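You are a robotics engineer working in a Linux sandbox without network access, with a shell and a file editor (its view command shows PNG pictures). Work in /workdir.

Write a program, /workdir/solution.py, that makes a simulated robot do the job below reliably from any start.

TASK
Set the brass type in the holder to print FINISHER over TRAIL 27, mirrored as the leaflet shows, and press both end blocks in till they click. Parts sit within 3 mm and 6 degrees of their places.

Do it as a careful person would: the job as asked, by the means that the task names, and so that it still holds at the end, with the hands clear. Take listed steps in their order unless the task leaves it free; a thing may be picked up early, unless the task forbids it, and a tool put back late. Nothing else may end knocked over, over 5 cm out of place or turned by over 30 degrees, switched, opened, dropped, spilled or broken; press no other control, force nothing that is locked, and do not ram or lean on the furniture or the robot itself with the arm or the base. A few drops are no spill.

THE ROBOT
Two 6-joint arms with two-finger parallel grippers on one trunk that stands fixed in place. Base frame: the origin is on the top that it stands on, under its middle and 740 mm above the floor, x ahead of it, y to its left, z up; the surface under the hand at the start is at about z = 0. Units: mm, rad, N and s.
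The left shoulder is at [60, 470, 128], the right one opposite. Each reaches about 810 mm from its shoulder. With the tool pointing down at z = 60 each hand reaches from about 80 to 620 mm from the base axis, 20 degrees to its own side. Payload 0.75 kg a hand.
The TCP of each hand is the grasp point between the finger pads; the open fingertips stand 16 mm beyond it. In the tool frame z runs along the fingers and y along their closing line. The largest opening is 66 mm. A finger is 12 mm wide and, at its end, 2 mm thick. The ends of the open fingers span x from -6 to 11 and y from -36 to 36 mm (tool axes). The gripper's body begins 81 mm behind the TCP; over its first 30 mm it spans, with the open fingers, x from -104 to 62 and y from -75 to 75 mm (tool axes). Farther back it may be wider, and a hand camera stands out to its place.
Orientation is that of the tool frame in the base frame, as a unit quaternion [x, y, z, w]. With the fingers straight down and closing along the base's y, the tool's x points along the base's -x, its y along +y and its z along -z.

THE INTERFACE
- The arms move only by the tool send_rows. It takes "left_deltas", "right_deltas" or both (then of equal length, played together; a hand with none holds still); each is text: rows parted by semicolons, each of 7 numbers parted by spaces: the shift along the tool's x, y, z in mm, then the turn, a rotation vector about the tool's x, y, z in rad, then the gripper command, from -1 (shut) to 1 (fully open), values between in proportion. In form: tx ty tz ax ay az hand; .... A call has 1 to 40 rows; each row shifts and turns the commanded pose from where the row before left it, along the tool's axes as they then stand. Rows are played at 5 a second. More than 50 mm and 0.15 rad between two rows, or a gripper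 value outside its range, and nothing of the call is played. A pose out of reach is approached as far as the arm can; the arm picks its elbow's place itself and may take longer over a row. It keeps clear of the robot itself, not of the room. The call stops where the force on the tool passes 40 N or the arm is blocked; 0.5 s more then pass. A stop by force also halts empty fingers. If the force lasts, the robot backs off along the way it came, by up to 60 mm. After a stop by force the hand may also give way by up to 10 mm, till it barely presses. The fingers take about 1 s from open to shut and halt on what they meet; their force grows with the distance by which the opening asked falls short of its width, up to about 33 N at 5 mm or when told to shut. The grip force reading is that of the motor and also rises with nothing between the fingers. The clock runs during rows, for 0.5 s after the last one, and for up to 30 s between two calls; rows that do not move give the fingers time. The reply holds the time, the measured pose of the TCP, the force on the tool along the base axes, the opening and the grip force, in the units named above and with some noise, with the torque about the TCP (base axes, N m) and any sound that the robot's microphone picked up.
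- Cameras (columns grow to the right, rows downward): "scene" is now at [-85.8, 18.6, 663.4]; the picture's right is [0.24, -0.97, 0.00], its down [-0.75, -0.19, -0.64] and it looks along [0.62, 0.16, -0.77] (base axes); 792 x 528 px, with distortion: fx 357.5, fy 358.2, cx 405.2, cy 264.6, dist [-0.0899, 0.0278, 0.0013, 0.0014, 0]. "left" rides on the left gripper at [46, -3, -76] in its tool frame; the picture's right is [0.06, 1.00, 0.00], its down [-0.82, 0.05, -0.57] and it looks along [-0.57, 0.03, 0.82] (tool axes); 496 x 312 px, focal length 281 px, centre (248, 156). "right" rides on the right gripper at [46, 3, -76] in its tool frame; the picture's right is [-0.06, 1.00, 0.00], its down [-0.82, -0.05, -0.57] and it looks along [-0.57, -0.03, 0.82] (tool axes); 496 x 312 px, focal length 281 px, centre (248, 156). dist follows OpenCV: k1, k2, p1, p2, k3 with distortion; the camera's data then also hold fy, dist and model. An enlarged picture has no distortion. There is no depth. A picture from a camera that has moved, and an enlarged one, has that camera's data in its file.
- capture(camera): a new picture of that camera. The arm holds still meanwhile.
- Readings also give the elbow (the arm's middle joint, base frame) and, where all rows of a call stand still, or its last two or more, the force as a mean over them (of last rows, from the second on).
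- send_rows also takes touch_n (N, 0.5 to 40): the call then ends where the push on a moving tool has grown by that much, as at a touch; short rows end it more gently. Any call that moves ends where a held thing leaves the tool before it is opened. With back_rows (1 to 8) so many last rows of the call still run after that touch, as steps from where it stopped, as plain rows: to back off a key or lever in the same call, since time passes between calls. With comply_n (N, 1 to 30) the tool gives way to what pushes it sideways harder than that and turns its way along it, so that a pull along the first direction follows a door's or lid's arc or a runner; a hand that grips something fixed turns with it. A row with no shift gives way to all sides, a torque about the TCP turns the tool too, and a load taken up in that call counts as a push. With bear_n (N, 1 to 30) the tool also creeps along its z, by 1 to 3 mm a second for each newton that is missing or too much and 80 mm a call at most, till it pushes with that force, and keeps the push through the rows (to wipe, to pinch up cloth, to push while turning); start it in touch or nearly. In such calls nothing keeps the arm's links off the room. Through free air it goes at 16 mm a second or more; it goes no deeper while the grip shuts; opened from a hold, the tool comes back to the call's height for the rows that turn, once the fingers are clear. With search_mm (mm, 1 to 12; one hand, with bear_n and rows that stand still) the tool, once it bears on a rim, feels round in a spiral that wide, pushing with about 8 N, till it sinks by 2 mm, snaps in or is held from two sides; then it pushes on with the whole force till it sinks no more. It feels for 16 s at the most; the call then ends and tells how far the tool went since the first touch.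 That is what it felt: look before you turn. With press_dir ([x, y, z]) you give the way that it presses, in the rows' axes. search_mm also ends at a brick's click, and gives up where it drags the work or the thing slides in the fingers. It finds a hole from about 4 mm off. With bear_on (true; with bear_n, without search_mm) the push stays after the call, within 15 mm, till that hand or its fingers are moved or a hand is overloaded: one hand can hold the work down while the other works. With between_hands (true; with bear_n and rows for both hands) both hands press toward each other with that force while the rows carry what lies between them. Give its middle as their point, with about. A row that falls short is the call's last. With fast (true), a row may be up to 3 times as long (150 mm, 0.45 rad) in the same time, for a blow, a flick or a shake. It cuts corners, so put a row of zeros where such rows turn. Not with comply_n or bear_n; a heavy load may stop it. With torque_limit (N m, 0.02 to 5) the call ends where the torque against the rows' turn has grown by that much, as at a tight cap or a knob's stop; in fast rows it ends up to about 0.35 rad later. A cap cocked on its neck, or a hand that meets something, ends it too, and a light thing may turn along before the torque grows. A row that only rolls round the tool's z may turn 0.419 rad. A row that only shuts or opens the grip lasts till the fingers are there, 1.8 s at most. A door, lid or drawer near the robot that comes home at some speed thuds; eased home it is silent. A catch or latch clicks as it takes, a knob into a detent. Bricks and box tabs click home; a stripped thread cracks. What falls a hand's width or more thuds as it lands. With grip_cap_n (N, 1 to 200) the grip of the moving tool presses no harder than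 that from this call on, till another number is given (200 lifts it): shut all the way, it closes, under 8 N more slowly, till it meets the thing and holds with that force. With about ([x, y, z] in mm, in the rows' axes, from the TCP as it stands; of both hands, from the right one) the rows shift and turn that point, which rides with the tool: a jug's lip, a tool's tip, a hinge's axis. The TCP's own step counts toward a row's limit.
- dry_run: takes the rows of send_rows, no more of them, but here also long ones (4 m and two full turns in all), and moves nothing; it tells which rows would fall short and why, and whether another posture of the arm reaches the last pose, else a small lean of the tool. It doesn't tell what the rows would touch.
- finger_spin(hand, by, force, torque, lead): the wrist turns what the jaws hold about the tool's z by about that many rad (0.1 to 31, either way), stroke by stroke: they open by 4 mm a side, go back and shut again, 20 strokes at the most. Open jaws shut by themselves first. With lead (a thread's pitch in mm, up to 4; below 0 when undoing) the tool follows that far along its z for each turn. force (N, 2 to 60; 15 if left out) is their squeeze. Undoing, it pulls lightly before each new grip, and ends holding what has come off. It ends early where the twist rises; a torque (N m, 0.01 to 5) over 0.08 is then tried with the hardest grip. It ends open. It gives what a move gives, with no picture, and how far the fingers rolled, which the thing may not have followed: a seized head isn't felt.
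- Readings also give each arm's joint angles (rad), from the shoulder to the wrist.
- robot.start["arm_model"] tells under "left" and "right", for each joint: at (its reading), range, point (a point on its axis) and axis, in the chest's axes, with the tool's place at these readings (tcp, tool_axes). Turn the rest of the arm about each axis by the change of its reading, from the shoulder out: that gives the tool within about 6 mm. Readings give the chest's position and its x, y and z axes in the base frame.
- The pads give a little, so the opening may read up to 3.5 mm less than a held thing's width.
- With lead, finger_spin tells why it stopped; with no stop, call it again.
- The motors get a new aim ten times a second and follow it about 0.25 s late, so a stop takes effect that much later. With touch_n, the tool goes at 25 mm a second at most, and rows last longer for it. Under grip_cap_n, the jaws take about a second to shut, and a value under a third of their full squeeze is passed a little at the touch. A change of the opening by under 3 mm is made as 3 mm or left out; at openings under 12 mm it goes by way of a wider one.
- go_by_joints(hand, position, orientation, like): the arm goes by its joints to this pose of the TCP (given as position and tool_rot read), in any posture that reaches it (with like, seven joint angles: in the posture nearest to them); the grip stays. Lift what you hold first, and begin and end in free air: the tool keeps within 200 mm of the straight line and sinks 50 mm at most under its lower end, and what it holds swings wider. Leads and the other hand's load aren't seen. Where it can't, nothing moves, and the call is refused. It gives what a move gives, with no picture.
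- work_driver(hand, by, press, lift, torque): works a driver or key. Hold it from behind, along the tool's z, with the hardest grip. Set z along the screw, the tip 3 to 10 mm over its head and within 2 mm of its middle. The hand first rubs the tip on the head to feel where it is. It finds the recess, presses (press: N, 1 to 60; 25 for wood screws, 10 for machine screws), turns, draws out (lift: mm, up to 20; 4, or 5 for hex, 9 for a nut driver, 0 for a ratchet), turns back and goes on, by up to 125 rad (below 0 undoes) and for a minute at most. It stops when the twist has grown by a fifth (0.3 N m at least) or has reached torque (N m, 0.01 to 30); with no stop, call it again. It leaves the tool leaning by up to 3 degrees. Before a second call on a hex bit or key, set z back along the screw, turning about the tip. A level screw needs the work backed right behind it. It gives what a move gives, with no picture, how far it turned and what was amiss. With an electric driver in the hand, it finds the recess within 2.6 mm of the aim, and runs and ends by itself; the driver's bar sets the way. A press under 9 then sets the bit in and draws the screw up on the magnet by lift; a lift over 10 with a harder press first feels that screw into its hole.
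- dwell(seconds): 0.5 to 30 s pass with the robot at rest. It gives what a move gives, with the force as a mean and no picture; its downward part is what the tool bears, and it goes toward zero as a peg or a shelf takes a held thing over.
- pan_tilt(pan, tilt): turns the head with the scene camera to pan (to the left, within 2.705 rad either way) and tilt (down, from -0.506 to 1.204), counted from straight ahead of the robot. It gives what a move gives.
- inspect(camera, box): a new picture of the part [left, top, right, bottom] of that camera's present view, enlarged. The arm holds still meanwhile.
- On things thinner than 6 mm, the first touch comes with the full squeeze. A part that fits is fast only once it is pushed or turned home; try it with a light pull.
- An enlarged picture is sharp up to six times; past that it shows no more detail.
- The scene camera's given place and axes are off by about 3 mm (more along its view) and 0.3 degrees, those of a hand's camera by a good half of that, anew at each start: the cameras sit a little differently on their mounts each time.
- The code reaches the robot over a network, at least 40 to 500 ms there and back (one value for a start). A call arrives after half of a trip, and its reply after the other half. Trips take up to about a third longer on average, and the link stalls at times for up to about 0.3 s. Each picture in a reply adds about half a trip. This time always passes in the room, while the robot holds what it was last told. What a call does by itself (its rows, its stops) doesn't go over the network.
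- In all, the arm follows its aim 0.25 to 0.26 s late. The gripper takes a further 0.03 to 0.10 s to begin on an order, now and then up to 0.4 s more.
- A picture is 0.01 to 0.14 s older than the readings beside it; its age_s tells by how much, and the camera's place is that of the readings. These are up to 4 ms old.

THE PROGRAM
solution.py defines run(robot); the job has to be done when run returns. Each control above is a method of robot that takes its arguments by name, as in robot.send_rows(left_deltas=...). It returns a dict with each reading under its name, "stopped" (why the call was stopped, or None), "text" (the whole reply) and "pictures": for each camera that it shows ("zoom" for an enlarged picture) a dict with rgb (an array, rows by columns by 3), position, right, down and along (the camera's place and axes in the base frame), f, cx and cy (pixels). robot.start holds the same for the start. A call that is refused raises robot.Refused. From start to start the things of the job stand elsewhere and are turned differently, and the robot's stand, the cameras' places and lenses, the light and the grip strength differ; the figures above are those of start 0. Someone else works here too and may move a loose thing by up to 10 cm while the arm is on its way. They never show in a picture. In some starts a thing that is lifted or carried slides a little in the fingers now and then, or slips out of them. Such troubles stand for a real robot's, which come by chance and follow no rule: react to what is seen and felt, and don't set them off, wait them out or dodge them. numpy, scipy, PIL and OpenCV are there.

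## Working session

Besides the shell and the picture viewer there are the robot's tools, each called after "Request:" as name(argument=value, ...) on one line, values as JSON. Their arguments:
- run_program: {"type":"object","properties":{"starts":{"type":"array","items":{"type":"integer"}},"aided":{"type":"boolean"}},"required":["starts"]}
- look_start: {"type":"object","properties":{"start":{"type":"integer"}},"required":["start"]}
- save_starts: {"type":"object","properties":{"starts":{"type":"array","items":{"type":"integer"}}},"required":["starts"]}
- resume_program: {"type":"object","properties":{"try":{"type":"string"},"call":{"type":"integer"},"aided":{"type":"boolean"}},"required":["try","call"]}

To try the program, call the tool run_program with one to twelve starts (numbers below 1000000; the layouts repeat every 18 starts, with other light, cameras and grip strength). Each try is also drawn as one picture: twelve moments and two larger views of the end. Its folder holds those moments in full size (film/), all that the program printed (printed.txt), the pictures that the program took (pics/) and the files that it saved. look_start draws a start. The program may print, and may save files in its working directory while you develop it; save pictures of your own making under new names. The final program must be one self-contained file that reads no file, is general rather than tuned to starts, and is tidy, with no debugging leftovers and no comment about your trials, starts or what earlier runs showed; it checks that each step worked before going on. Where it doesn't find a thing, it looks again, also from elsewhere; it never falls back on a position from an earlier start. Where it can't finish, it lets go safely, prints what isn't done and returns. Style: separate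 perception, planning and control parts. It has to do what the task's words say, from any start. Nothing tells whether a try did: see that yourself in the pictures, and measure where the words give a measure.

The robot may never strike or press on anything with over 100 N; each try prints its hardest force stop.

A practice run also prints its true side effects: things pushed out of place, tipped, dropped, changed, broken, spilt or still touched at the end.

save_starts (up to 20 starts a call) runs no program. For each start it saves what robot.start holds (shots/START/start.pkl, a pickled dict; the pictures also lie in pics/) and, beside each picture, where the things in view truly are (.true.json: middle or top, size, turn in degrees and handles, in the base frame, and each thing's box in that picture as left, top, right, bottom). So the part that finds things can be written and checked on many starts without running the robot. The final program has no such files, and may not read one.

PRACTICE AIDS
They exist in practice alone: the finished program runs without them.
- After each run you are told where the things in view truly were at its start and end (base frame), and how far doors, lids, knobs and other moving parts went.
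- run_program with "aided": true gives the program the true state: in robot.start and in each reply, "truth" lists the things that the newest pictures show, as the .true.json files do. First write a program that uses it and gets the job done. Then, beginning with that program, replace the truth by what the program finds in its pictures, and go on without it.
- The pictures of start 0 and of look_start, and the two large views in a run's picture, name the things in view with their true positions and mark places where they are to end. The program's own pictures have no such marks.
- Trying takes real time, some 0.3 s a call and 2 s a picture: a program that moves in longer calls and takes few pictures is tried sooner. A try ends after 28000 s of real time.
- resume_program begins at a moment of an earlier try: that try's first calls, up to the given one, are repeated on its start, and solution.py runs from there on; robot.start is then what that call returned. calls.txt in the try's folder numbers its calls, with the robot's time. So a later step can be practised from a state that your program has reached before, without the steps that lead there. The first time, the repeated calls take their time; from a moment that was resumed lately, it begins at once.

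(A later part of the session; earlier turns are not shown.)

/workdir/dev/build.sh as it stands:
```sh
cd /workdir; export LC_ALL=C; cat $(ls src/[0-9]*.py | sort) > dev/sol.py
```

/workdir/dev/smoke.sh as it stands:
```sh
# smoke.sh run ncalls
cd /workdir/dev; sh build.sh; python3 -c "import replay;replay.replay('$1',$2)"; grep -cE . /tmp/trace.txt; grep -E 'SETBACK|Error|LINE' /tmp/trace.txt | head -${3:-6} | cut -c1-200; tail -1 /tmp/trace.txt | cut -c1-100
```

```bash
cd /workdir && cat src/5b_fallen.py src/6_plan.py
```

```text
# ======================================================================================
# Perception: a piece that lies anyhow, from several views
# ======================================================================================


@functools.lru_cache(None)
def body_samples(name):
    """Samples on a body's edges, about its middle: their points, directions and both faces' normals."""
    corners = BLOCK_SHAPE[:12] if name == BLOCK else box_corners(TYPE_WIDTH / 2, TYPE_DEPTH / 2, 0.5, TYPE_SHOULDER)
    hull = ConvexHull(corners - UP * Piece(name, None).size / 2)
    rows = []
    for first, second in itertools.combinations(range(len(hull.simplices)), 2):
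        ends = hull.points[np.intersect1d(hull.simplices[first], hull.simplices[second])]
        normals = hull.equations[[first, second], :3]
        if len(ends) == 2 and normals[0] @ normals[1] < 0.95:
            points = edge_rows(*ends, UP, DARK, 3.5, 0)[:, POINT]
            rows += [(point, unit(ends[1] - ends[0]), *normals) for point in points]
    return np.swapaxes(rows, 0, 1)


class Evidence:
    """What one view tells of a body near a point: its edges, and how well each pixel's colour suits it."""

    def __init__(self, view, table, name, point):
        self.view, self.name = view, name
        self.scale = view.focal / view.depth(point)
        self.free = free = unexplained(view, table, view.hidden == 0, 0)
        down, right = np.gradient(np.log(self.blurred(view.rgb, 0.15) + 12) * self.scale, axis=(0, 1))
        edges = np.dstack([(down ** 2 - right ** 2).sum(-1), -2 * (down * right).sum(-1)])
        self.edges = edges * (free / (norm(edges) + 0.06))[..., None]
        red, _, blue = np.moveaxis(view.rgb + 3, -1, 0)
        suits = (0.8 - red / blue) / 0.3 if name == BLOCK else (0.52 - blue / red) / 0.2
        self.colour = self.blurred(np.clip(suits, -1, 1) * free, 1.0)
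        self.field = None

    def blurred(self, picture, width):
        return cv2.GaussianBlur(np.float32(picture), (0, 0), width * self.scale)

    def focus(self, blur):
        self.field = self.blurred(self.edges, blur) * np.float32(np.hypot(1, 2.2 * blur))

    def score(self, turns, places):
        """How well the body matches in each of these poses of its middle."""
        points, directions, first, second = body_samples(self.name)
        axes = self.view.pose[:3, :3]
        turns, places = np.swapaxes(turns, 1, 2) @ axes, ((places - self.view.eye) @ axes)[:, None]
        rays, directions = points @ turns + places, directions @ turns

        def lookup(picture, rays):
            pixels = self.view.centre + self.view.focal * rays[..., :2] / rays[..., 2:]
            return cv2.remap(picture, np.float32(pixels), None, cv2.INTER_LINEAR)

        visible = np.minimum((first @ turns * rays).sum(-1), (second @ turns * rays).sum(-1)) < 0
        x, y = np.moveaxis(directions[..., :2] - rays[..., :2] * directions[..., 2:] / rays[..., 2:], -1, 0)
        length = np.hypot(x, y) + 1e-6
        match = (lookup(self.field, rays) * np.stack([x * x - y * y, 2 * x * y], -1)).sum(-1) / length
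        fill = lookup(self.colour, 0.75 * rays + 0.25 * places).mean(1)
        return (match * visible).sum(1) / (length * visible).sum(1) + 0.35 * fill

    def colour_at(self, places):
        pixels = np.float32(self.view.project(places))[None]
        return cv2.remap(self.blurred(self.colour, 5), pixels, None, cv2.INTER_LINEAR)[0]

    def gleam(self, middle, normal):
        """How evenly brassy one side of a piece of type is; nothing if it does not show."""
        shares = grid(*[np.linspace(-0.8, 0.8, 12) if abs(part) < 0.5 else [part] for part in normal])
        points = apply(middle, shares * Piece(None, None).size / 2)
        pixels = self.view.project(points)
        pixels = np.int32(pixels[self.view.shows(pixels)])
        pixels = pixels[self.free[pixels[:, 1], pixels[:, 0]]]
        if len(pixels) < len(points) / 3 or unit(self.view.eye - points.mean(0)) @ middle[:3, :3] @ normal < 0.25:
            return []
        colours = self.view.colours(pixels[None])[0]
        dullest = np.percentile(colours @ (1, 0, -1), 15) / np.median(self.view.rgb[..., 1])
        return [dullest - 0.5 * np.log(colours[:, 1] + 5).std()]


def fit_body(evidence, places):
    """Searches all attitudes for a body about these places. Gives its score and the pose of its middle."""
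    random = np.random.default_rng(0)

    def score(turns, places):
        return np.mean([part.score(turns, places) for part in evidence], 0)

    turns = Rotation.random(15000, random).as_matrix()
    places = random.choice(places, len(turns)) + random.normal(size=(len(turns), 3))
    for blur, kept, rounds in ((2.0, 100, 12), (1.0, 48, 8), (0.5, 24, 12)):
        for part in evidence:
            part.focus(blur)
        best = np.argsort(-score(turns, places))[:kept]
        turns, places = turns[best], places[best]
        for spread in blur * np.geomspace(1, 0.25, rounds):
            steps = random.normal(size=(16 * kept, 6)) * spread
            steps[:kept] = 0
            turns = Rotation.from_rotvec(steps[:, 3:] / 12).as_matrix() @ np.tile(turns, (16, 1, 1))
            places = np.tile(places, (16, 1)) + 0.7 * steps[:, :3]
            scores = score(turns, places)
            best = scores.reshape(16, kept).argmax(0) * kept + np.arange(kept)
            best = best[np.argsort(-scores[best])]
            turns, places, top = turns[best], places[best], scores[best[0]]
        # The body is nearly a cube, so each of its quarter turns is tried as well.
        pose = make_pose(places[0], turn_of(turns[0]))
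        turns = (turns[:4, None] @ QUARTER_TURNS[:, :3, :3]).reshape(-1, 3, 3)
        places = np.repeat(places[:4], len(QUARTER_TURNS), 0)
    return top, pose


def face_upward(evidence, middle):
    """The pose of a piece of type's middle, turned so that its z leaves the dark face.

    Where all the sides that show are brassy, the face is one that does not show.
    """
    def gleam(turn):
        gleams = sum((part.gleam(middle, turn[:3, 2]) for part in evidence), [])
        return (np.mean(gleams) if gleams else 0.08) + 0.12 * abs(turn[1, 2])

    return middle @ min(QUARTER_TURNS[QUARTER_TURNS[:, 0, 0] == 1], key=gleam)


def confirm_fallen(view, table, piece, reach):
    """Like confirm, for a piece in any attitude."""
    others = replace(table, loose=[other for other in table.loose if other is not piece])
    evidence = Evidence(view, others, piece.name, piece.middle)
    evidence.focus(0.8)
    steps = np.arange(-reach, reach + 0.1, 0.5)
    shifts = grid(steps, steps, [0.0])
    scores = evidence.score(np.tile(piece.pose[:3, :3], (len(shifts), 1, 1)), piece.middle + shifts)
    return Piece(piece.name, make_pose(shifts[scores.argmax()]) @ piece.pose) if scores.max() > 0.5 else None


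def read_face(views, pose):
    """The piece of type that stands face up in this pose or in its half turn."""
    def likeness(piece):
        return np.mean([glyph_likeness(view, piece.name, piece.pose, 1) for view in views])

    piece = max((Piece(name, either) for name in GLYPHS for either in (pose, pose @ HALF_TURN)), key=likeness)
    return piece if likeness(piece) > 0.6 else Piece(BLANK, pose)


def find_standing(views, table, names, point):
    """The type with one of these glyphs that most views show upright, at the same place, near a point."""
    for view in views[:2]:
        piece = read_glyph(view, np.r_[point[:2], table.ground(point)], 16, names)[1]
        if np.mean([glyph_likeness(other, piece.name, piece.pose, 2) > 0.78 for other in views]) > 0.7:
            return read_face(views, piece.pose)
    return None


def find_lying(views, table, name, point):
    """The end block, or piece of type, that lies near a point in any attitude; None if there is none."""
    evidence = [Evidence(view, table, name, point) for view in views]
    places = point + grid(*[np.arange(-24, 25, 3.0)] * 3)
    places = places[places[:, 2] > 6]
    votes = np.mean([part.colour_at(places) for part in evidence], 0) - 0.005 * norm(places - point)
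    score, middle = fit_body(evidence, places[votes > votes.max() - 0.3])
    if score < 0.55:
        return None
    piece = Piece(name, None)
    piece.pose = (middle if name == BLOCK else face_upward(evidence, middle)) @ make_pose(-UP * piece.size / 2)
    foot = piece.pose[:3, 3]
    if piece.pose[2, 2] > np.cos(5 * DEG) and abs(foot[2] - table.ground(foot)) < 3:
        piece.pose = at_height(level_pose(foot, yaw_of(piece.pose)), table.ground(foot))
    return read_face(views, piece.pose) if piece.upright and name is None else piece


def examine(stray, table, lacking):
    """A piece at a stray that is not yet on the map, which lacks pieces of these names; None if there is none."""
    def is_new(piece):
        return piece is not None and all(norm(piece.middle - other.middle) > 11 for other in table.pieces)

    glyphs = sorted(lacking & GLYPHS.keys())
    piece = find_standing(stray.views, table, glyphs, stray.point) if glyphs and stray.name is None else None
    if not is_new(piece):
        piece = find_lying(stray.views, table, stray.name, stray.point)
    if not is_new(piece):
        return None
    if piece.name == BLANK and BLANK not in lacking:
        return Piece(None, piece.pose @ make_pose(UP * piece.size, (np.pi, 0, 0)))
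    return piece


# ======================================================================================
# Planning
# ======================================================================================
# A grip is the pose of the tips in the frame of the piece that they hold.

FINGERS_DOWN = make_pose(turn=(0, np.pi, 0))
CARRY_HEIGHT, SURVEY_HEIGHT = 68.0, 200.0
POLE_HALF, POLE_FOOT_HALF = 35.0, 55.0
CHANNEL_OPENING = 30.0
GRIP_OFFSETS = ((0, 0, -1.5), (0, 0, -5), (4, 0, -2), (-4, 0, -2))
ELBOW_BENDS = (0.88, 0.63, 0.35)  # a nearly straight arm is the last resort: friction drowns what it feels
MOST_LEAN = 21 * DEG  # a piece that is let go leaning less than this tips onto its lowest side


@dataclass
class Move:
    """One arm's carrying of a piece to a goal pose, which is either its final place or a stop on the way."""
    side: str
    piece: Piece
    grip: np.ndarray
    opening: float
    goal: np.ndarray
    final: bool


def obstacles(table, ignored=None, leaflet_margin=10.0):
    """What the gripper must keep out of, as boxes: their poses and their half sizes."""
    boxes = [(np.eye(4), (2000, 2000, 0)), (np.eye(4), (POLE_HALF, POLE_HALF, 700)),
             (np.eye(4), (POLE_FOOT_HALF, POLE_FOOT_HALF, 30)), (table.holder, (*PLATE_HALF, PLATE_TOP)),
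             (table.holder, (123, 12, PLATE_TOP)), (table.holder, (*BED_HALF, BED_TOP))]
    for y, side in itertools.product(CHANNEL_Y, (-1, 1)):
        rail, wall = (0, y + side * (CHANNEL_HALF[1] + RAIL_WIDTH / 2), 0), (side * (RAIL_END - 4), y, 0)
        boxes += [(table.holder @ make_pose(rail), (RAIL_END, RAIL_WIDTH / 2, RAIL_TOP)),
                  (table.holder @ make_pose(wall), (4, CHANNEL_HALF[1], RAIL_TOP))]
    boxes += [(tray, (*TRAY_HALF, TRAY_RIM)) for tray in table.trays]
    boxes += [(carton, CARTON_HALF) for carton in table.cartons]
    boxes += [(piece.pose @ make_pose(UP * piece.size / 2), piece.size / 2) for piece in table.pieces
              if piece is not ignored]
    if table.leaflet is not None:
        boxes.append((table.leaflet @ make_pose((0, 0, -50)), np.r_[LEAFLET_HALF, 47] + leaflet_margin))
    return tuple(np.array(part) for part in zip(*boxes))


@functools.lru_cache(None)
def gripper_points(opening):
    """Points on the gripper's surface, in the frame of the tips."""
    share, side, height = grid((-1, -0.5, 0, 0.5, 1), (-1, 1), np.r_[0:36:3, 36:81:9]).T
    fingers = [np.c_[share * (5.3 + 0.35 * height), side * (opening / 2 + thickness), -height]
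               for thickness in (0.1 * height, 2 + 0.43 * height)]
    body = grid(np.linspace(-62, 62, 5), np.linspace(-75, 75, 9), (-95, -130, -200))
    motor = grid((-110, -85), np.linspace(-30, 30, 4), (-95, -130, -170))
    return np.vstack(fingers + [body, motor])


def clearance(points, boxes):
    """How far the nearest of these points is from the nearest box; negative inside."""
    poses, halves = boxes
    return (abs((points - poses[:, None, :3, 3]) @ poses[:, :3, :3]) - halves[:, None]).max(-1).min()


def pitched(degrees):
    return make_pose(turn=(0, degrees * DEG, 0))


def slant(tips):
    """How far the fingers point away from straight down."""
    return np.arccos(np.clip(-tips[2, 2], -1, 1))


def drawn_back(tips):
    """The pose from which the open fingers come in along their length."""
    return tips @ make_pose(UP * max(CARRY_HEIGHT - tips[2, 3], 30) / tips[2, 2])


def has_room(tips, opening, boxes):
    poses = (tips, tips @ make_pose(-15 * UP), drawn_back(tips), raised(tips, 40))
    return all(clearance(apply(pose, gripper_points(opening)), boxes) > 1.5 for pose in poses)


def reaches(hand, tips, bend=ELBOW_BENDS[-1]):
    """Whether a hand can work at this pose and above it, with its elbow bent at least so far."""
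    solutions = (hand.solve(pose) for pose in (drawn_back(tips), raised(tips, 40), tips))
    return all(angles is not None and angles[2] > bend and hand.room(angles).min() > 0.13 for angles in solutions)


def within_reach(hand, tips):
    """This pose, moved toward the shoulder as far as the arm needs."""
    inward = unit((hand.chain.shoulder - tips[:3, 3]) * (1, 1, 0))
    poses = (make_pose(shift * inward) @ tips for shift in (0, 5, 10, 20, 40, 80))
    return next((pose for pose in poses if hand.solve(pose) is not None), tips)


def holds(piece):
    """The grips at a piece's middle that take it from above by two opposite sides; the steepest first."""
    middle = make_pose(UP * piece.size / 2)
    grips = [middle @ turn @ pitched(pitch) for turn in QUARTER_TURNS for pitch in range(-40, 50, 10)]
    grips = [grip for grip in grips if slant(piece.pose @ grip) < 45 * DEG and abs((piece.pose @ grip)[2, 1]) < 0.6]
    return sorted(grips, key=lambda grip: slant(piece.pose @ grip) - 0.03 * grip[1, 1] - 0.03 * abs(grip[1, 1]))


def plan_grip(hand, piece, hold, boxes, bend, offsets=GRIP_OFFSETS):
    """A grip near this hold, and an opening, for which the fingers have room; None if there is none."""
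    tips = piece.pose @ hold
    failed = any(norm((tips - pose)[:3, 3]) < 8 and angle_between(tips, pose) < 6 * DEG for pose in hand.failed_grips)
    if not failed and reaches(hand, tips, bend):
        for offset, spare in itertools.product(offsets, (16, 8)):
            grip, opening = hold @ make_pose(offset), float(round(abs(hold[:3, 1]) @ piece.size + spare))
            if has_room(piece.pose @ grip, opening, boxes):
                return grip, opening
    return None


def plan_setting(hand, piece, slot, boxes, bend):
    """The move that takes a piece straight to its slot, with the camera on the line's open side."""
    for hold in holds(piece):
        across = hold[1, 1] > 0.9 or (piece.name == BLOCK and hold[1, 1] < -0.9)
        if across and slant(hold) < 15 * DEG and hold[2, 0] < 0.01:
            goal = slot if hold[1, 1] > 0 else slot @ HALF_TURN
            found = plan_grip(hand, piece, hold, boxes, bend, GRIP_OFFSETS[:1])
            if found and reaches(hand, goal @ found[0]):
                return Move(hand.side, piece, *found, goal, True)
    return None


def settled(attitude):
    """The attitude into which a leaning body tips."""
    axis = attitude[:3, abs(attitude[2, :3]).argmax()]
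    tilt = np.cross(axis * np.sign(axis[2]), UP)
    return make_pose(turn=unit(tilt) * np.arcsin(norm(tilt))) @ attitude


def resting_on(spot, piece, attitude):
    """The piece in an attitude, with its middle over a spot and its lowest corner on it."""
    turned = Piece(piece.name, attitude)
    return Piece(piece.name, make_pose(spot - np.r_[turned.middle[:2], turned.corners[:, 2].min()]) @ attitude)


def best_release(grip):
    """The cost and the attitude of letting a piece go from this grip so that it ends most nearly upright."""
    options = []
    for pitch in range(-30, 40, 10):
        attitude = FINGERS_DOWN @ pitched(pitch) @ inverse(grip)
        lean = angle_between(attitude, settled(attitude))
        if lean < MOST_LEAN:
            options.append((abs(pitch * DEG) + 3 * lean + 4 * (1 - settled(attitude)[2, 2]), attitude))
    return min(options, key=lambda option: option[0])


def free_spots(table, boxes, effort):
    """The bare spots with room for a piece: the handiest, and a thinner choice of the others."""
    def cost(spot):
        cramped = 0 if table.leaflet is None else max(110 - apply(inverse(table.leaflet), spot)[2], 0)
        return effort(spot) + 3 * cramped

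    spots = sorted((spot for spot in table.bare if clearance(spot[None] + 32 * UP, boxes) > 31), key=cost)
    return spots[:8] + spots[8:120:6]


def landings(hand, piece, grip, opening, spots, boxes, heading):
    """The poses on bare spots in which a hand can let a piece go, each with the piece as it then rests."""
    attitude = best_release(grip)[1]
    for turn, spot in itertools.product((0, 45, -45, 90, -90, 135, -135, 180), spots):
        turned = level_pose((0, 0, 0), heading - yaw_of(settled(attitude)) + turn * DEG) @ attitude
        goal = resting_on(spot, piece, turned).pose
        if has_room(goal @ grip, opening, boxes) and reaches(hand, goal @ grip, ELBOW_BENDS[1]):
            yield goal, resting_on(spot, piece, settled(turned))


def plan_landing(hand, table, piece, grip, opening, origin):
    """Where to put down a held piece: on the nearest bare spot, or else where it came from."""
    boxes = obstacles(table)
    spots = free_spots(table, boxes, lambda spot: norm(spot - piece.middle))
    return next(landings(hand, piece, grip, opening, spots, boxes, yaw_of(table.holder)), [origin])[0]


def plan_transfer(hands, table, piece, slot, boxes, bend, least=-1):
    """The move that puts a piece on a bare spot, as nearly upright as can be, from where it can go on.

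    From there the first of the hands must be able to set it, or else to turn it up further.
    The height of its z must end as least or more: 1 is upright, 0 on its side, -1 upside down.
    """
    def effort(spot):
        reach = max(norm((spot - either.chain.shoulder)[:2]) for either in (hand, hands[0]))
        return norm(spot - piece.middle) + norm(spot - slot[:3, 3]) + 6 * max(reach - 480, 0)

    def leads_on(rested):
        if rested.upright:
            return not piece.upright or plan_setting(hands[0], rested, slot, boxes, bend + 0.05)
        return plan_transfer([hand], table, rested, slot, boxes, bend, round(rested.pose[2, 2]) + 1)

    options = [hold for hold in holds(piece) if settled(best_release(hold)[1])[2, 2] > least - 0.5]
    options.sort(key=lambda hold: round(slant(piece.pose @ hold) + best_release(hold)[0], 2))
    grips = ((hand, plan_grip(hand, piece, hold, boxes, bend)) for hold in options for hand in hands)
    for hand, (grip, opening) in itertools.islice((pair for pair in grips if pair[1]), 4):
        spots = free_spots(table, boxes, effort)
        for goal, rested in itertools.islice(landings(hand, piece, grip, opening, spots, boxes, yaw_of(slot)), 0, 100, 3):
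            if leads_on(rested):
                return Move(hand.side, piece, grip, opening, goal, False)
    return None


def plan_move(hands, table, piece, slot, direct=True):
    """The next move of a piece toward a slot; None if no hand can take it."""
    hands = sorted(hands, key=lambda hand: norm(hand.chain.shoulder - table.holder[:3, 3]))
    if not reaches(hands[0], slot @ FINGERS_DOWN):
        hands.reverse()
    for leaflet_margin, bend in [(10, bend) for bend in ELBOW_BENDS] + [(-4, ELBOW_BENDS[-1])]:
        boxes = obstacles(table, piece, leaflet_margin)
        move = ((direct and plan_setting(hands[0], piece, slot, boxes, bend))
                or plan_transfer(hands, table, piece, slot, boxes, bend, 1 if piece.upright else -1))
        if move:
            return move
    return None


def plan_circling(hand, table, point):
    """The poses from which a hand's camera sees a point from up to four sides."""
    toward = np.arctan2(*(point - hand.chain.shoulder)[1::-1])
    poses = [level_pose((*point[:2], CARRY_HEIGHT + 10), toward + turn * DEG) @ FINGERS_DOWN @ make_pose((70, 0, 0))
             for turn in (-135, -45, 45, 135)]
    return [pose for pose in poses if has_room(pose, 66.0, obstacles(table)) and reaches(hand, pose)]


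def plan_lookouts(hand, table):
    """The high poses from which a hand's camera sees its side of the table."""
    inward = -np.sign(hand.chain.shoulder[1])
    poses = [at_height(level_pose(hand.chain.shoulder, inward * turn * DEG) @ make_pose((reach, 0, 0)) @ FINGERS_DOWN,
                       SURVEY_HEIGHT - 40) for turn in (80, 45, 10, -25) for reach in (220, 380)]
    return [pose for pose in poses if has_room(pose, 66.0, obstacles(table)) and reaches(hand, pose)]


def straight_path(hand, angles, goal, shares):
    """The joint angles at these shares of the straight way to a goal; None if it leaves the arm's reach."""
    end = hand.solve(goal)
    if end is None:
        return None
    start = hand.forward(angles)[0][:3, 3]
    path = []
    for share in shares:
        blend = angles + share * (end - angles)
        pose = hand.forward(blend)[0]
        pose[:3, 3] = start + share * (goal[:3, 3] - start)
        path.append(hand.solve(pose, blend))
    return None if any(step is None for step in path) else path


def plan_route(hand, angles, goal, table):
    """The waypoints to a goal that keep the gripper off the pole, the leaflet and the arm's own foot."""
    poses, halves = obstacles(table)
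    boxes = np.r_[poses, [make_pose(hand.chain.shoulder)]], np.r_[halves, [(50, 50, 150)]]
    start = hand.forward(angles)[0]

    def room(pose):
        return clearance(apply(pose, gripper_points(36.0)), boxes)

    def is_free(origin, end):
        path = straight_path(hand, origin, end, np.linspace(0.05, 0.95, 12)) if origin is not None else None
        return path is not None and all(room(hand.forward(step)[0]) > needed for step in path)

    needed = min(room(start) - 1, room(goal) - 1, 15)
    if is_free(angles, goal):
        return [goal]
    places = grid(np.arange(150, 451, 75), np.arange(-400, 401, 80), [max(start[2, 3], goal[2, 3])])
    for place in sorted(places, key=lambda place: norm(place - start[:3, 3]) + norm(place - goal[:3, 3])):
        for via in (make_pose(place, turn_of(start)), make_pose(place, turn_of(goal))):
            if room(via) > needed and is_free(angles, via) and is_free(hand.solve(via), goal):
                return [via, goal]
    raise Setback("there is no free way for the hand")
```

```bash
cd /workdir && cat src/7_control.py; sed -n 1,200p src/8_job.py
```

```text
# ======================================================================================
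# Control
# ======================================================================================

FULL_OPENING = 66.0
PAD_GIVE = 1.0
ROW_TIME = 0.2
FAST, SLOW = 130.0, 15.0
LEVERS = np.array([450.0, 450.0, 400.0, 220.0, 220.0, 40.0])


class Friction:
    """How far each joint comes to rest from its command, by its load and the way it last turned.

    Each joint has a small Kalman filter over the terms 1, load, way and way x load, in mrad.
    """

    def __init__(self):
        self.terms = np.array([(0, 0, -2, 0), (-1, 22, -9, -10), (4, 4, -8, 0),
                               (0, 0, -1, 0), (0, 0, -4, 0), (0, 0, -3, 0)], float)
        doubts = [(1, 0, 1, 0), (5, 8, 4, 5), (4, 4, 3, 2), (1, 0, 1, 0), (2, 0, 2, 0), (1, 0, 2, 0)]
        self.covariances = np.array([np.diag(np.square(doubt)) for doubt in doubts], float)
        self.noise = np.array([2.0, 3.0, 4.0, 2.0, 3.5, 3.5])

    @staticmethod
    def features(loads, ways):
        return np.c_[np.ones(6), loads, ways, ways * loads]

    def lag(self, loads, ways):
        return (self.features(loads, ways) * self.terms).sum(1) / 1000

    def learn(self, loads, ways, lags):
        for joint, feature in enumerate(self.features(loads, ways)):
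            if ways[joint]:
                covariance = self.covariances[joint] + np.diag([0.01, 0, 0.01, 0]) * self.noise[joint] ** 2
                spread = np.sqrt(feature @ covariance @ feature + self.noise[joint] ** 2)
                gain = covariance @ feature / spread ** 2
                surprise = 1000 * lags[joint] - feature @ self.terms[joint]
                self.terms[joint] += gain * np.clip(surprise, -2 * spread, 2 * spread)
                self.covariances[joint] = covariance - np.outer(gain, feature @ covariance)


class Arm:
    """Drives one arm so that its true fingertips go where they are wanted."""

    def __init__(self, robot, side):
        self.robot, self.side = robot, side
        self.hand = Hand(robot.start, side)
        self.chain = self.hand.chain
        self.friction = Friction()
        self.angles, self.clicks = self.chain.zero, 0
        self.read(robot.start)
        self.commanded = self.chain.tool
        self.opening = FULL_OPENING

    @property
    def tips(self):
        return self.hand.forward(self.angles)[0]

    @property
    def gripping(self):
        return self.opening == 0 and self.width > 8 and self.reply[f"{self.side}_grasp_force"] > 5

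    def read(self, reply):
        """Takes in a reply; the coarsely rounded joint angles are refined by the tool's position."""
        angles = np.array(reply[f"{self.side}_joint angles"])[JOINTS]
        pose, jacobian = self.chain.forward(angles)
        slopes = jacobian[:3]
        miss = reply[f"{self.side}_position"] - pose[:3, 3]
        angles = angles + slopes.T @ np.linalg.solve(slopes @ slopes.T + 280.0 ** 2 * np.eye(3), miss)
        self.hand.fade(2 + norm((angles - self.angles) * np.maximum(LEVERS, 100)))
        self.angles, self.width, self.reply = angles, reply[f"{self.side}_width"], reply
        self.clicks += any(line.startswith("heard") and ("snap" in line or "click" in line)
                           for line in reply["text"].splitlines())

    def play(self, poses, **options):
        """Sends the tool through these poses, one a row. Gives the reason if the arm was stopped."""
        rows = []
        for pose in poses:
            step = difference(inverse(self.commanded) @ pose, np.eye(4))
            for left in range(int(max(norm(step[:3]) / 48, norm(step[3:]) / 0.145)) + 1, 0, -1):
                step = difference(inverse(self.commanded) @ pose, np.eye(4)) / left
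                self.commanded = self.commanded @ make_pose(step[:3], step[3:])
                rows.append(" ".join(f"{value:.6f}" for value in (*step, 2 * self.opening / FULL_OPENING - 1)))
        for first in range(0, len(rows), 40):
            self.read(self.robot.send_rows(**{f"{self.side}_deltas": ";".join(rows[first:first + 40])}, **options))
            if self.reply["stopped"]:
                self.commanded = self.chain.forward(self.angles)[0]
                return self.reply["stopped"]
        return None

    def stroke(self, goal, speed, free=False):
        """Moves the tips straight toward a goal, leading each joint by its friction. Tells if it ran to its end."""
        way = difference(goal, self.tips)
        length = max(norm(way[:3]), 140 * norm(way[3:]))
        count = int(length / speed / ROW_TIME + 0.4 * length ** 0.5) + 2
        times = np.arange(1, count + 1) / count
        path = straight_path(self.hand, self.angles, goal, times ** 2 * (3 - 2 * times))
        if path is None:
            raise Setback(f"the {self.side} arm cannot reach its goal")
        anchor, ways, poses = self.angles, np.zeros(6), []
        for angles in path:
            turning = abs(angles - anchor) * LEVERS > 0.3
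            ways, anchor = np.where(turning, np.sign(angles - anchor), ways), np.where(turning, angles, anchor)
            command = angles - self.friction.lag(self.chain.loads(angles), ways)
            poses.append(self.chain.forward(command)[0])
        stopped = self.play(poses)
        if free and not stopped:
            self.friction.learn(self.chain.loads(self.angles), ways, self.angles - command)
        return not stopped

    def glide(self, goal, speed=FAST):
        """Moves through free air. Friction alone can stop a fast move, so it is tried once more, slowly."""
        if not (self.stroke(goal, speed, True) or "force" in self.reply["stopped"] and self.stroke(goal, speed / 3, True)):
            raise Setback(f"the {self.side} arm was {self.reply['stopped'].split(';')[0]}")

    def settle(self, goal, tolerance):
        """Corrects the tips until they are within a tolerance (mm along the tool's axes) of a goal."""
        far_off = 0
        for _ in range(8):
            miss = difference(inverse(goal) @ self.tips, np.eye(4))
            if np.all(abs(miss[:3]) < tolerance) and norm(miss[3:]) < 1.2 * DEG:
                return
            far_off = far_off + 1 if norm(miss[:3]) > 4 else 0
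            if far_off > 3:
                raise Setback(f"something is in the {self.side} hand's way")
            self.glide(goal, 2 * SLOW)

    def set_opening(self, opening):
        self.opening = opening
        self.play([self.commanded])

    def jump(self, goal):
        """Goes to a goal in free air by the joints, which also makes the commanded pose known exactly."""
        angles = self.hand.solve(goal)
        pose = self.chain.forward(angles)[0]
        try:
            self.read(self.robot.go_by_joints(hand=self.side, position=pose[:3, 3].tolist(),
                                              orientation=Rotation.from_matrix(pose[:3, :3]).as_quat().tolist(),
                                              like=np.insert(angles, 2, 0.0).tolist()))
        except self.robot.Refused:
            self.glide(goal)
        else:
            self.commanded = self.chain.forward(self.angles)[0] if self.reply["stopped"] else pose

    def look(self):
        """A view from the hand's camera, placed as the hand is thought to be."""
        view = take_view(self.robot, self.side)
        view.pose = self.tips @ self.hand.mount
        return view

    def look_closer(self, wide, point):
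        view = take_close_view(self.robot, self.side, wide, point, 3)
        hide_fingers(view, self.tips, self.width)
        return view


class Worker:
    """The skills of one arm: looking, taking, carrying, putting down, setting and pressing."""

    def __init__(self, robot, side):
        self.arm = Arm(robot, side)
        self.table = None
        self.held = self.seat = None
        self.parked = self.calibrated = self.oriented = self.located = self.watching = False

    def look(self, ignored=None):
        """Takes a picture and brings the hand's pose and the held piece's seat up to date."""
        arm = self.arm
        view = arm.look()
        if self.held is not None:
            self.check_seat(view)
            view.paint(view.hidden, Piece(self.held.name, arm.tips @ self.seat).corners, 5)
        hide_fingers(view, arm.tips, arm.width)
        self.located = arm.hand.locate(view, arm.angles, self.table, ignored)
        return view

    def check_seat(self, view):
        arm = self.arm
        if not arm.gripping:
            raise Setback(f"{label(self.held.name)} has slipped out of the fingers")
        seat = fit_held(view, self.held.name, arm.tips, self.seat) if self.watching else self.seat
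        if seat is not None:
            self.seat = seat
        elif arm.tips[2, 3] > CARRY_HEIGHT - 10:
            raise Setback(f"{label(self.held.name)} has slid in the fingers")

    def rise(self, height=CARRY_HEIGHT):
        if self.arm.tips[2, 3] < height - 6:
            self.arm.glide(within_reach(self.arm.hand, at_height(self.arm.tips, height)))

    def draw_back(self):
        self.arm.glide(within_reach(self.arm.hand, drawn_back(self.arm.tips)))

    def travel(self, goal):
        self.rise()
        self.parked = False
        for waypoint in plan_route(self.arm.hand, self.arm.angles, goal, self.table):
            self.arm.glide(waypoint)

    def park(self):
        """Takes the empty hand out of the head camera's view and the other arm's way."""
        arm = self.arm
        if self.parked:
            return
        shoulder = arm.chain.shoulder
        goal = make_pose((shoulder[0] + 240, shoulder[1] + 70 * (shoulder[1] > 0), SURVEY_HEIGHT)) @ FINGERS_DOWN
        if self.table is None:
            self.rise(SURVEY_HEIGHT - 50)
        else:
            self.travel(goal)
        arm.jump(goal)
        self.parked = True
        self.calibrated = self.calibrated or arm.hand.calibrate_mount(arm.look(), arm.width)

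    def orient(self):
        """Finds the hand's errors for the first time, from high over the holder or a tray."""
        shoulder = self.arm.chain.shoulder
        for thing in sorted([self.table.holder] + self.table.trays, key=lambda pose: norm(pose[:3, 3] - shoulder)):
            toward = (thing[:3, 3] - shoulder) * (1, 1, 0)
            place = shoulder + unit(toward) * np.clip(norm(toward) - 20, 250, 520)
            for height in (120, 90):
                self.travel(at_height(level_pose(place, np.arctan2(toward[1], toward[0])) @ FINGERS_DOWN, height))
                self.look()
            if self.located:
                self.oriented = True
                return
        raise Setback(f"the {self.arm.side} hand's camera does not find the holder or a tray")

    def circle(self, point):
        """Close views of a point from all the sides that the hand can reach."""
        views = []
        self.arm.opening = FULL_OPENING
        for pose in plan_circling(self.arm.hand, self.table, point):
            self.travel(pose)
            views.append(self.arm.look_closer(self.look(), point))
        return views

    def sight(self, piece, reach):
        """The pose of a loose piece as the hand's camera sees it."""
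        view = self.look(piece)
        seen = confirm(view, piece, reach, 1.5) if piece.upright else confirm_fallen(view, self.table, piece, reach)
        if seen is None:
            raise Setback(f"{label(piece.name)} is not where it was")
        piece.pose = seen.pose
        return seen.pose

    def take(self, move):
        """Picks a piece up. It leaves the map even if this fails, so that it is then examined anew."""
        arm, piece = self.arm, move.piece
        arm.opening = move.opening
        arm.hand.failed_grips.append(piece.pose @ move.grip)
        self.travel(drawn_back(piece.pose @ move.grip))
        try:
            arm.settle(self.sight(piece, 9) @ move.grip @ make_pose(-17 * UP), (1.5, 1.5, 3))
            arm.settle(self.sight(piece, 3) @ move.grip, (1.2, 1.0, 1.0))
        finally:
            self.table.loose.remove(piece)
        miss = difference(inverse(arm.tips) @ piece.pose @ move.grip, np.eye(4))
        arm.set_opening(0.0)
        if abs(arm.width + PAD_GIVE - abs(move.grip[:3, 1]) @ piece.size) > (1.2 if piece.upright else 3.5):
            raise Setback(f"the fingers did not close squarely on {label(piece.name)}")
        arm.hand.failed_grips.pop()
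        self.held, self.watching = piece, piece.upright
        self.seat = make_pose(miss[:3] * (1, 0, 1), miss[3:] * (0, 1, 0)) @ inverse(move.grip)
        self.rise(max(CARRY_HEIGHT, arm.tips[2, 3] + 20))
        self.look()

    def holding_at(self, pose):
        """The pose of the tips that has the held piece in this pose."""
        return pose @ inverse(self.seat)

    def release(self, opening):
        """Lets go and draws the hand back. An upright piece is checked and returns to the map."""
        piece, self.held = self.held, None
        piece.pose = pose = self.arm.tips @ self.seat
        self.arm.set_opening(opening)
        self.draw_back()
        if self.watching:
            piece.pose = at_height(level_pose(pose[:3, 3], yaw_of(pose)), self.table.ground(pose[:3, 3]))
            self.table.loose.append(piece)
            piece.pose = at_height(self.sight(piece, 4), self.table.ground(pose[:3, 3]))

    def put_down(self, goal, opening):
        self.travel(at_height(self.holding_at(goal), CARRY_HEIGHT))
        self.look()
        self.arm.glide(self.holding_at(raised(goal, 7)))
        self.look()
        self.arm.stroke(self.holding_at(raised(goal, -1)), SLOW)
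        self.release(opening)

    def free_hand(self):
        """Empties the hand after a setback: what it still holds goes onto a bare spot."""
        arm = self.arm
        if self.held is not None:
            origin, self.held.pose = self.held.pose, arm.tips @ self.seat
            arm.set_opening(0.0)
            if arm.gripping:
                self.watching, opening = False, float(round(arm.width) + 16)
                self.put_down(plan_landing(arm.hand, self.table, self.held, inverse(self.seat), opening, origin), opening)
        self.held = None
        if arm.opening == 0:
            arm.set_opening(max(arm.width + 8, 12.0))
        if arm.tips[2, 3] < CARRY_HEIGHT - 6:
            self.draw_back()

    def offset_from(self, slot):
        """Where the held piece's foot is from a slot, along the holder's axes."""
        return ((self.arm.tips @ self.seat)[:3, 3] - slot[:3, 3]) @ self.table.holder[:3, :3]

    def beside(self, slot, offset):
        """The pose of the tips that has the held piece's foot at this offset from a slot."""
        return self.holding_at(make_pose(self.table.holder[:3, :3] @ offset) @ slot)

    def enter_channel(self, slot, above, below):
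        """Lowers the held piece into its channel; above and below are how far short of its slot it keeps."""
        arm = self.arm
        self.travel(at_height(self.beside(slot, (-above, 0, 0)), CARRY_HEIGHT))
        self.look()
        grip = inverse(self.seat)
        if not (7.5 < grip[2, 3] < 18 and abs(grip[0, 3]) < 7 and slant(grip) < 28 * DEG):
            raise Setback(f"{label(self.held.name)} sits badly in the fingers")
        arm.settle(self.beside(slot, (-above, 0, 32)), (3, 3, 8))
        for _ in range(5):
            arm.glide(self.beside(slot, (-above, 0, 12)), 3 * SLOW)
            self.look()
            arm.settle(self.beside(slot, (-below, 0, 11)), (1.2, 0.8, 2))
            arm.stroke(self.beside(slot, (-below, 0, 2)), SLOW)
            self.look()
            if self.offset_from(slot)[2] < 5:
                return
        raise Setback(f"{label(self.held.name)} does not enter the channel")

    def set_type(self, slot, slack):
        """Lowers the held type into its channel short of its slot and slides it up to the line."""
        self.enter_channel(slot, slack + 3.5, slack + 3.5)
        for push in (1.0, 2.0, 3.0):
            self.arm.stroke(self.beside(slot, (push, 0, 0.5)), SLOW)
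            self.look()
            if self.offset_from(slot)[0] > -0.7:
                break
        self.release(CHANNEL_OPENING)

    def set_block(self, slot):
        """Lowers the held end block into its slot and presses on it with the fingertips till it clicks."""
        arm = self.arm
        self.enter_channel(slot, 0.5, 0.0)
        clicks = arm.clicks
        arm.stroke(self.beside(slot, (0, 0, 1)), SLOW)
        self.release(CHANNEL_OPENING)
        top = level_pose(apply(slot, BLOCK_HEIGHT * UP), yaw_of(self.table.holder)) @ FINGERS_DOWN
        arm.set_opening(8.0)
        arm.settle(raised(top, 10), (1, 1, 2))
        before = arm.clicks
        for depth in (6, 10, 14, 18, 23, 30):
            if not arm.stroke(raised(top, -depth), SLOW) or arm.clicks > before:
                break
```

```bash
cd /workdir && sed -n 200,420p src/8_job.py
```

```text
                break
        self.rise()
        if arm.clicks == clicks:
            raise Setback("an end block did not click")


# ======================================================================================
# The job
# ======================================================================================

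PATIENCE = 16  # rounds in a row without a further piece set


class Job:
    """Works in rounds. Each begins with a fresh map of the table and goes on until a step fails."""

    def __init__(self, robot):
        self.surveyor = Surveyor(robot)
        self.workers = {side: Worker(robot, side) for side in ("left", "right")}
        self.hands = [worker.arm.hand for worker in self.workers.values()]
        self.table = self.handled = None
        self.filled = [0] * len(LINES)
        self.spare_homes, self.upset = {}, set()

    def undone(self):
        """What is left to do, in words."""
        left = []
        for line, text in enumerate(LINES):
            count = len(self.table.lines[line]) if self.table else 0
            if count < len(text):
                left.append(f'"{text[count:]}" of the line "{text}" is not set')
            if count <= len(text):
                left.append(f'the end block of the line "{text}" is not clicked in')
        return left

    def worker(self, side):
        """The worker of this side, ready and with the other arm out of its way."""
        for other, worker in self.workers.items():
            if other != side:
                worker.park()
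        if not self.workers[side].oriented:
            self.workers[side].orient()
        return self.workers[side]

    def withdraw(self):
        for worker in self.workers.values():
            worker.free_hand()
            worker.park()

    def survey(self):
        """Maps the table anew. Type that turns out to stand in its slot joins its line."""
        self.withdraw()
        self.table = table = self.surveyor.survey(self.table, self.filled)
        for worker in self.workers.values():
            worker.table = table
        if self.lacking():
            self.find_lacking()
        for (line, text), piece in itertools.product(enumerate(LINES), list(table.loose)):
            count = len(table.lines[line])
            if piece.name == text[count:count + 1] and piece.is_in(table.slot(line, count)):
                self.join(line, piece)

    def join(self, line, piece):
        self.table.loose.remove(piece)
        self.table.lines[line].append(piece)
        self.filled[line] = len(self.table.lines[line])

    def lacking(self):
        """The names of the pieces that the map lacks, unless those whose faces are not read make up for them."""
        names = [piece.name for piece in self.table.pieces]
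        wanted = collections.Counter([*"".join(LINES), *BLOCK * len(LINES), *self.spare_homes])
        lacking = wanted - collections.Counter(names)
        return set(lacking) if sum(lacking.values()) > names.count(None) else set()

    def strays(self):
        """The strays that the head camera shows, then those that the hands' cameras find all over the table."""
        yield from self.table.strays
        for hand in self.hands:
            for pose in plan_lookouts(hand, self.table):
                worker = self.worker(hand.side)
                worker.arm.opening = FULL_OPENING
                worker.travel(pose)
                view = worker.look()
                balance_colours(view)
                yield from find_strays(view, self.table, 5)

    def find_lacking(self):
        """Examines strays from all sides until no piece is lacking."""
        examined = []
        for stray in self.strays():
            if any(other.name == stray.name and norm(other.point - stray.point) < 15 for other in examined):
                continue
            examined.append(stray)
            sides, _, side = max((len(plan_circling(hand, self.table, stray.point)), -norm(hand.chain.shoulder - stray.point),
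                                  hand.side) for hand in self.hands)
            if sides + len(stray.views) < 2:
                continue
            stray = replace(stray, views=stray.views + self.worker(side).circle(stray.point))
            while self.lacking() and (piece := examine(stray, self.table, self.lacking())):
                self.table.loose.append(piece.facing_like(self.handled.pose if self.handled else self.table.holder))
            if not self.lacking():
                return

    def take(self, move):
        self.handled = move.piece
        self.worker(move.side).take(move)

    def put_down(self, move):
        self.workers[move.side].put_down(move.goal, move.opening)

    def plan(self, piece, slot, direct=True):
        """The piece's next move. A grip that has failed is tried again only if there is no other."""
        move = plan_move(self.hands, self.table, piece, slot, direct)
        if move is None and any(hand.failed_grips for hand in self.hands):
            for hand in self.hands:
                hand.failed_grips.clear()
            return self.plan(piece, slot, direct)
        return move

    def tidy(self):
        """Moves one piece that lies on the holder or is not upright to a bare spot. Tells if there was one.

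        Where the fingers have no room at any of them, a neighbour is moved first.
        """
        astray = [piece for piece in self.table.loose if not piece.upright or self.table.ground(piece.middle) == BED_TOP]
        astray.sort(key=lambda piece: -piece.middle[2])
        neighbours = [other for other in self.table.loose
                      if other not in astray and any(norm(other.middle - piece.middle) < 45 for piece in astray)]
        for piece in astray + neighbours:
            if move := self.plan(piece, self.table.slot(0, 0), direct=False):
                self.upset.add(piece.name)
                self.take(move)
                self.put_down(move)
                return True
        if astray:
            raise Setback(f"{label(astray[0].name)} has fallen where no hand can take it")
        return False

    def fetch(self, name, slot):
        """Has an arm take a piece of this name for a slot, by way of a bare spot if need be. Gives its move."""
        pieces = [piece for piece in self.table.loose if piece.name == name]
        if not pieces:
            raise Setback(f"{label(name)} is not in sight")
        piece = min(pieces, key=lambda piece: norm(piece.middle - slot[:3, 3]))
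        for _ in range(3):
            move = self.plan(piece, slot)
            if move is None:
                break
            self.take(move)
            if move.final:
                return move
            self.put_down(move)
        raise Setback(f"{label(name)} cannot be brought to its place")

    def note_spares(self):
        """Notes where the spare type stands, and whether a falling piece has knocked any over or round."""
        spares = {piece.name: piece.pose for piece in self.table.loose if piece.name in GLYPHS.keys() - set("".join(LINES))}
        for name, home in self.spare_homes.items():
            pose = spares.get(name)
            if pose is None or (angle_between(pose, home) > 20 * DEG and norm(pose[:3, 3] - home[:3, 3]) < 25):
                self.upset.add(name)
        self.spare_homes.update({name: pose for name, pose in spares.items() if name not in self.upset})

    def restore_spares(self):
        for name in self.upset & self.spare_homes.keys() & {piece.name for piece in self.table.loose}:
            self.put_down(self.fetch(name, self.spare_homes[name]))
            self.upset.remove(name)

    def set_next(self, line):
        """Sets the next piece of a line, or its end block."""
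        table, pieces = self.table, self.table.lines[line]
        name, slot = (LINES[line] + BLOCK)[len(pieces)], table.slot(line, len(pieces))
        move = self.fetch(name, slot)
        self.filled[line] = len(pieces)
        if name == BLOCK:
            self.workers[move.side].set_block(move.goal)
        else:
            slack = -apply(inverse(table.slot(line, len(pieces) - 1)), pieces[-1].middle)[0] if pieces else 0.0
            self.workers[move.side].set_type(move.goal, max(slack, 0.0))
            if not move.piece.is_in(slot):
                raise Setback(f"{label(name)} is not in its slot")
        self.join(line, move.piece)

    def work(self):
        """One round. Tells whether its map showed the job done."""
        self.survey()
        self.note_spares()
        if self.tidy():
            return False
        done = not self.undone()
        for with_block, (line, text) in itertools.product((False, True), enumerate(LINES)):
            while len(self.table.lines[line]) < len(text) + with_block:
                self.set_next(line)
        self.restore_spares()
        self.withdraw()
        return done


def run(robot):
    job = Job(robot)
    best = idle = 0
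    while idle < PATIENCE:
        try:
            if job.work():
                print("Both lines are set and both end blocks have clicked.")
                return
        except (Setback, robot.Refused) as setback:
            print(f"Setback: {setback}.")
        best, idle = max(best, sum(job.filled)), 0 if sum(job.filled) > best else idle + 1
    try:
        job.withdraw()
    except (Setback, robot.Refused) as setback:
        print(f"The hands could not be taken clear: {setback}.")
    print(f"Not done: {'; '.join(job.undone()) or 'the last check of the table'}.")
```

```bash
cd /workdir && sh dev/smoke.sh 019_start9 120; cat solution.py; cat dev/wrap.py; cat dev/hooks.py
```

```text
153
 120    0.0   glide l [374.4 468.2  68. ] miss [ 0.2  0.5 -0.9 -0.1 -0.  -0.2] F10
import sys; sys.path.insert(0,'/workdir/dev')
import wrap
wrap.S.drop=.15
def run(robot): wrap.main(robot,quiet=True)
"dev wrapper: records replies, traces skills"
import sol,pickle,time,traceback,sys,numpy as np,functools,gzip
from sol import *
np.set_printoptions(precision=1,suppress=True,linewidth=200)
class S: drop=0;rng=None;n=0;t=0;f=None;data=[];job=None
def log(*a): print('%4d %6.1f'%(S.n,S.t),*a,file=S.f,flush=True)
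class Rec:
    def __init__(s,robot):
        s.r=robot;s.start=robot.start;s.Refused=robot.Refused;s.f=open('replies.pkl','wb');pickle.dump(robot.start,s.f)
    def __getattr__(s,k):
        def call(**kw):
            if S.drop and k=='send_rows': kw=stress(kw)
            try: r=getattr(s.r,k)(**kw)
            except s.Refused as e: pickle.dump((k,kw,str(e)),s.f);log('REFUSED',k,e);raise
            S.n+=1;S.t=r.get('t',S.t);c=dict(r);c['pictures']={n:{a:b for a,b in p.items() if a!='rgb'} for n,p in r.get('pictures',{}).items()}
            pickle.dump((k,kw,c),s.f);s.f.flush();note(k,r);return r
        return call
def stress(kw):
    (key,rows),=kw.items();rows=[r.split() for r in rows.split(';')];w=S.job.workers[key[:-7]];a=w.arm
    if S.rng is None: S.rng=np.random.default_rng()
    z0,z1=a.tips[2,3],a.commanded[2,3]-16
    if w.held is None or a.opening or len(rows)<6 or z1<55 or S.rng.random()>S.drop*(1 if z0>55 else .6)*(1 if w.watching else .3): return kw
    k=int(S.rng.integers(0 if z0>55 else 3,len(rows)))
    for r in rows[k:]: r[6]='%.3f'%((a.width+12)/33-1)
    log('DROP',repr(w.held.name),k,len(rows))
    return {key:';'.join(' '.join(r) for r in (rows+[['0']*6+[rows[-1][6]]]*2+[['0']*6+['-1']]*4)[:40])}
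def note(k,r):
    if k not in('inspect','capture'):
        x=[l for l in r['text'].split('\n') if not l.startswith(('t:','left_','right_','left joints','right joints','stop','chest','head pan'))]
        if x or r.get('stopped'): log('TEXT',k,r.get('stopped'),x)
def patch(o,name,after=None,before=None):
    f=getattr(o,name)
    @functools.wraps(f)
    def g(*a,**k):
        b=before(*a,**k) if before else None
        r=f(*a,**k)
        if after: after(r,b,*a,**k)
        return r
    setattr(o,name,staticmethod(g) if isinstance(vars(o).get(name),staticmethod) else g)
U=np.array([1,1,1,1/DEG,1/DEG,1/DEG])
def six(T): return difference(T,np.eye(4))*U
exec(open('/workdir/dev/hooks.py').read())
def main(robot,fn=None,rec=True,quiet=False):
    if quiet: sol.print=lambda s:s.startswith('Setback') or print(s[:40])
    S.f=open('trace.txt' if rec else '/tmp/trace.txt','w');t=time.process_time()
    try: (fn or sol.run)(Rec(robot) if rec else robot)
    except Exception: traceback.print_exc(file=S.f);print(traceback.format_exc()[-100:])
    log('cpu',time.process_time()-t)
    if rec: pickle.dump(S.data,open('data.pkl','wb'))
def _g(r,b,arm,goal,speed=FAST,free=False,**k):
    log('  glide' if free else '  touch',arm.side[0],goal[:3,3],'miss',six(inverse(goal)@arm.tips),'F%.0f'%norm(arm.reply[arm.side+'_contact_force']))
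    S.data.append(('mv',arm.side,S.n,free,b,arm.hand.solve(goal),arm.angles,six(inverse(goal)@arm.tips),np.array(arm.reply[arm.side+'_contact_force']),S.fr));S.fr=None
patch(sol.Arm,'stroke',_g,lambda arm,*a,**k:arm.angles);S.fr=None
patch(sol.Friction,'learn',before=lambda s,loads,ways,lags:setattr(S,'fr',(loads,ways,lags,s.lag(loads,ways))))
patch(sol.Arm,'set_opening',lambda r,b,arm,o:log('  grip',o,'w',arm.width,'f',arm.reply[arm.side+'_grasp_force']))
patch(sol.Arm,'jump',lambda r,b,arm,goal:log('  jump',arm.side[0],six(inverse(goal)@arm.tips)))
patch(sol,'fit_landmarks',lambda f,b,*a:log('    loc n%d s%.2f'%(f.seen,f.support),f.offset*U,'sd',np.sqrt(np.diag(f.covariance))*U))
def _h(r,b,v,n,t,s):
    f=max(S.fits,key=lambda f:f.support) if r is None else min(S.fits,key=lambda f:abs(f.pose-t@r).sum())
    log('    held',None if r is None else np.r_[apply(r,UP*12),np.arcsin(r[0,2])/DEG],'n%d s%.2f'%(f.seen,f.support))
patch(sol,'fit_held',_h,lambda *a:S.fits.clear());S.fits=[]
patch(sol,'fit_model',lambda f,b,*a,**k:(setattr(S,'fit',f),S.fits.append(f)))
patch(sol,'glyph_likeness',lambda f,b,*a,**k:setattr(S,'lk',f));S.lk=0
def _c(r,b,v,p,*a,**k):
    if v.focal<500 or r is None: log('    confirm',repr(p.name),None if r is None else six(inverse(p.pose)@r.pose),'s%.2f l%.2f'%(S.fit.support,S.lk))
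patch(sol,'confirm',_c)
patch(sol.Surveyor,'survey',lambda t,b,*a:log('SURVEY',t.holder[:2,3],'leaf',None if t.leaflet is None else t.leaflet[:3,3],'trays',len(t.trays),'bare',len(t.bare),'strays',[(x.name,*x.point.round().astype(int).tolist()) for x in t.strays],len(t.loose),' '.join('%r(%.0f,%.0f,%.0f)'%(p.name,*p.pose[:2,3],yaw_of(p.pose)/DEG) for p in t.loose)))
patch(sol.Worker,'take',before=lambda w,m:log('TAKE',m.side,repr(m.piece.name),m.piece.middle,'up',m.piece.pose[2,:3],'->',m.goal[:3,3],'up',m.goal[2,:3],'pitch %.0f/%.0f'%tuple(np.arcsin((p@m.grip)[2,0])/DEG for p in (m.piece.pose,m.goal)),m.opening,'final' if m.final else ''))
for _n in ('put_down','set_type','set_block','circle'):
    patch(sol.Worker,_n,before=lambda w,*a,_n=_n:log(_n.upper(),w.arm.side,a[0] if _n=='circle' else ''))
patch(sol,'fit_body',lambda r,b,*a:setattr(S,'fb',r[0]))
def _ff(r,b,views,table,name,point):
    log('FALLEN',len(views),'%.2f'%S.fb,None if r is None else (r.name,r.middle.round(1).tolist(),r.pose[2,:3].round(2).tolist()))
    def pack(v): v=copy.copy(v);v.rgb=np.uint8(np.clip(v.rgb,0,255));return v.__dict__
    pickle.dump(([pack(v) for v in views],table,name,point),open('fallen%d.pkl'%S.n,'wb'))
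patch(sol,'find_lying',_ff)
patch(sol,'find_standing',lambda r,b,*a:r and log('STANDING',r.name,r.middle,'%.0f'%(yaw_of(r.pose)/DEG)))
patch(sol,'confirm_fallen',lambda r,b,v,t,p,*a:log('    confirm_fallen',None if r is None else r.middle-p.middle))
patch(sol,'plan_move',lambda r,b,*a,**k:(time.process_time()-b>1.5 or r is None) and log('PLAN',r is not None,'%.1fs'%(time.process_time()-b)),lambda *a,**k:time.process_time())
patch(sol.Worker,'offset_from',lambda r,b,*a:log('   offset',r))
patch(sol.Setback,'__init__',before=lambda s,*a:log('SETBACK',*a))
patch(sol.Job,'__init__',before=lambda s,*a:setattr(S,'job',s))
patch(sol,'confirm_in_line',lambda r,b,v,p:S.ln.append('%s%s%s'%(p.name,'%.2f'%S.lk if p.name in GLYPHS else '','' if r is p else '?' if r else '!')));S.ln=[]
patch(sol.Surveyor,'read_lines',lambda r,b,v,t,f:S.ln and log('LINE',[len(l) for l in t.lines],' '.join(S.ln)),lambda *a:S.ln.clear())
import copy
patch(sol.Worker,'look',lambda v,b,w,ignored=None,**k:S.data.append(('look',w.arm.side,S.n,v.pose.copy(),w.arm.tips,w.arm.width,w.held and w.held.name,w.seat,copy.deepcopy((ignored,dataclasses.replace(w.table,bare=None,strays=[]))),w.located)))
import dataclasses
```

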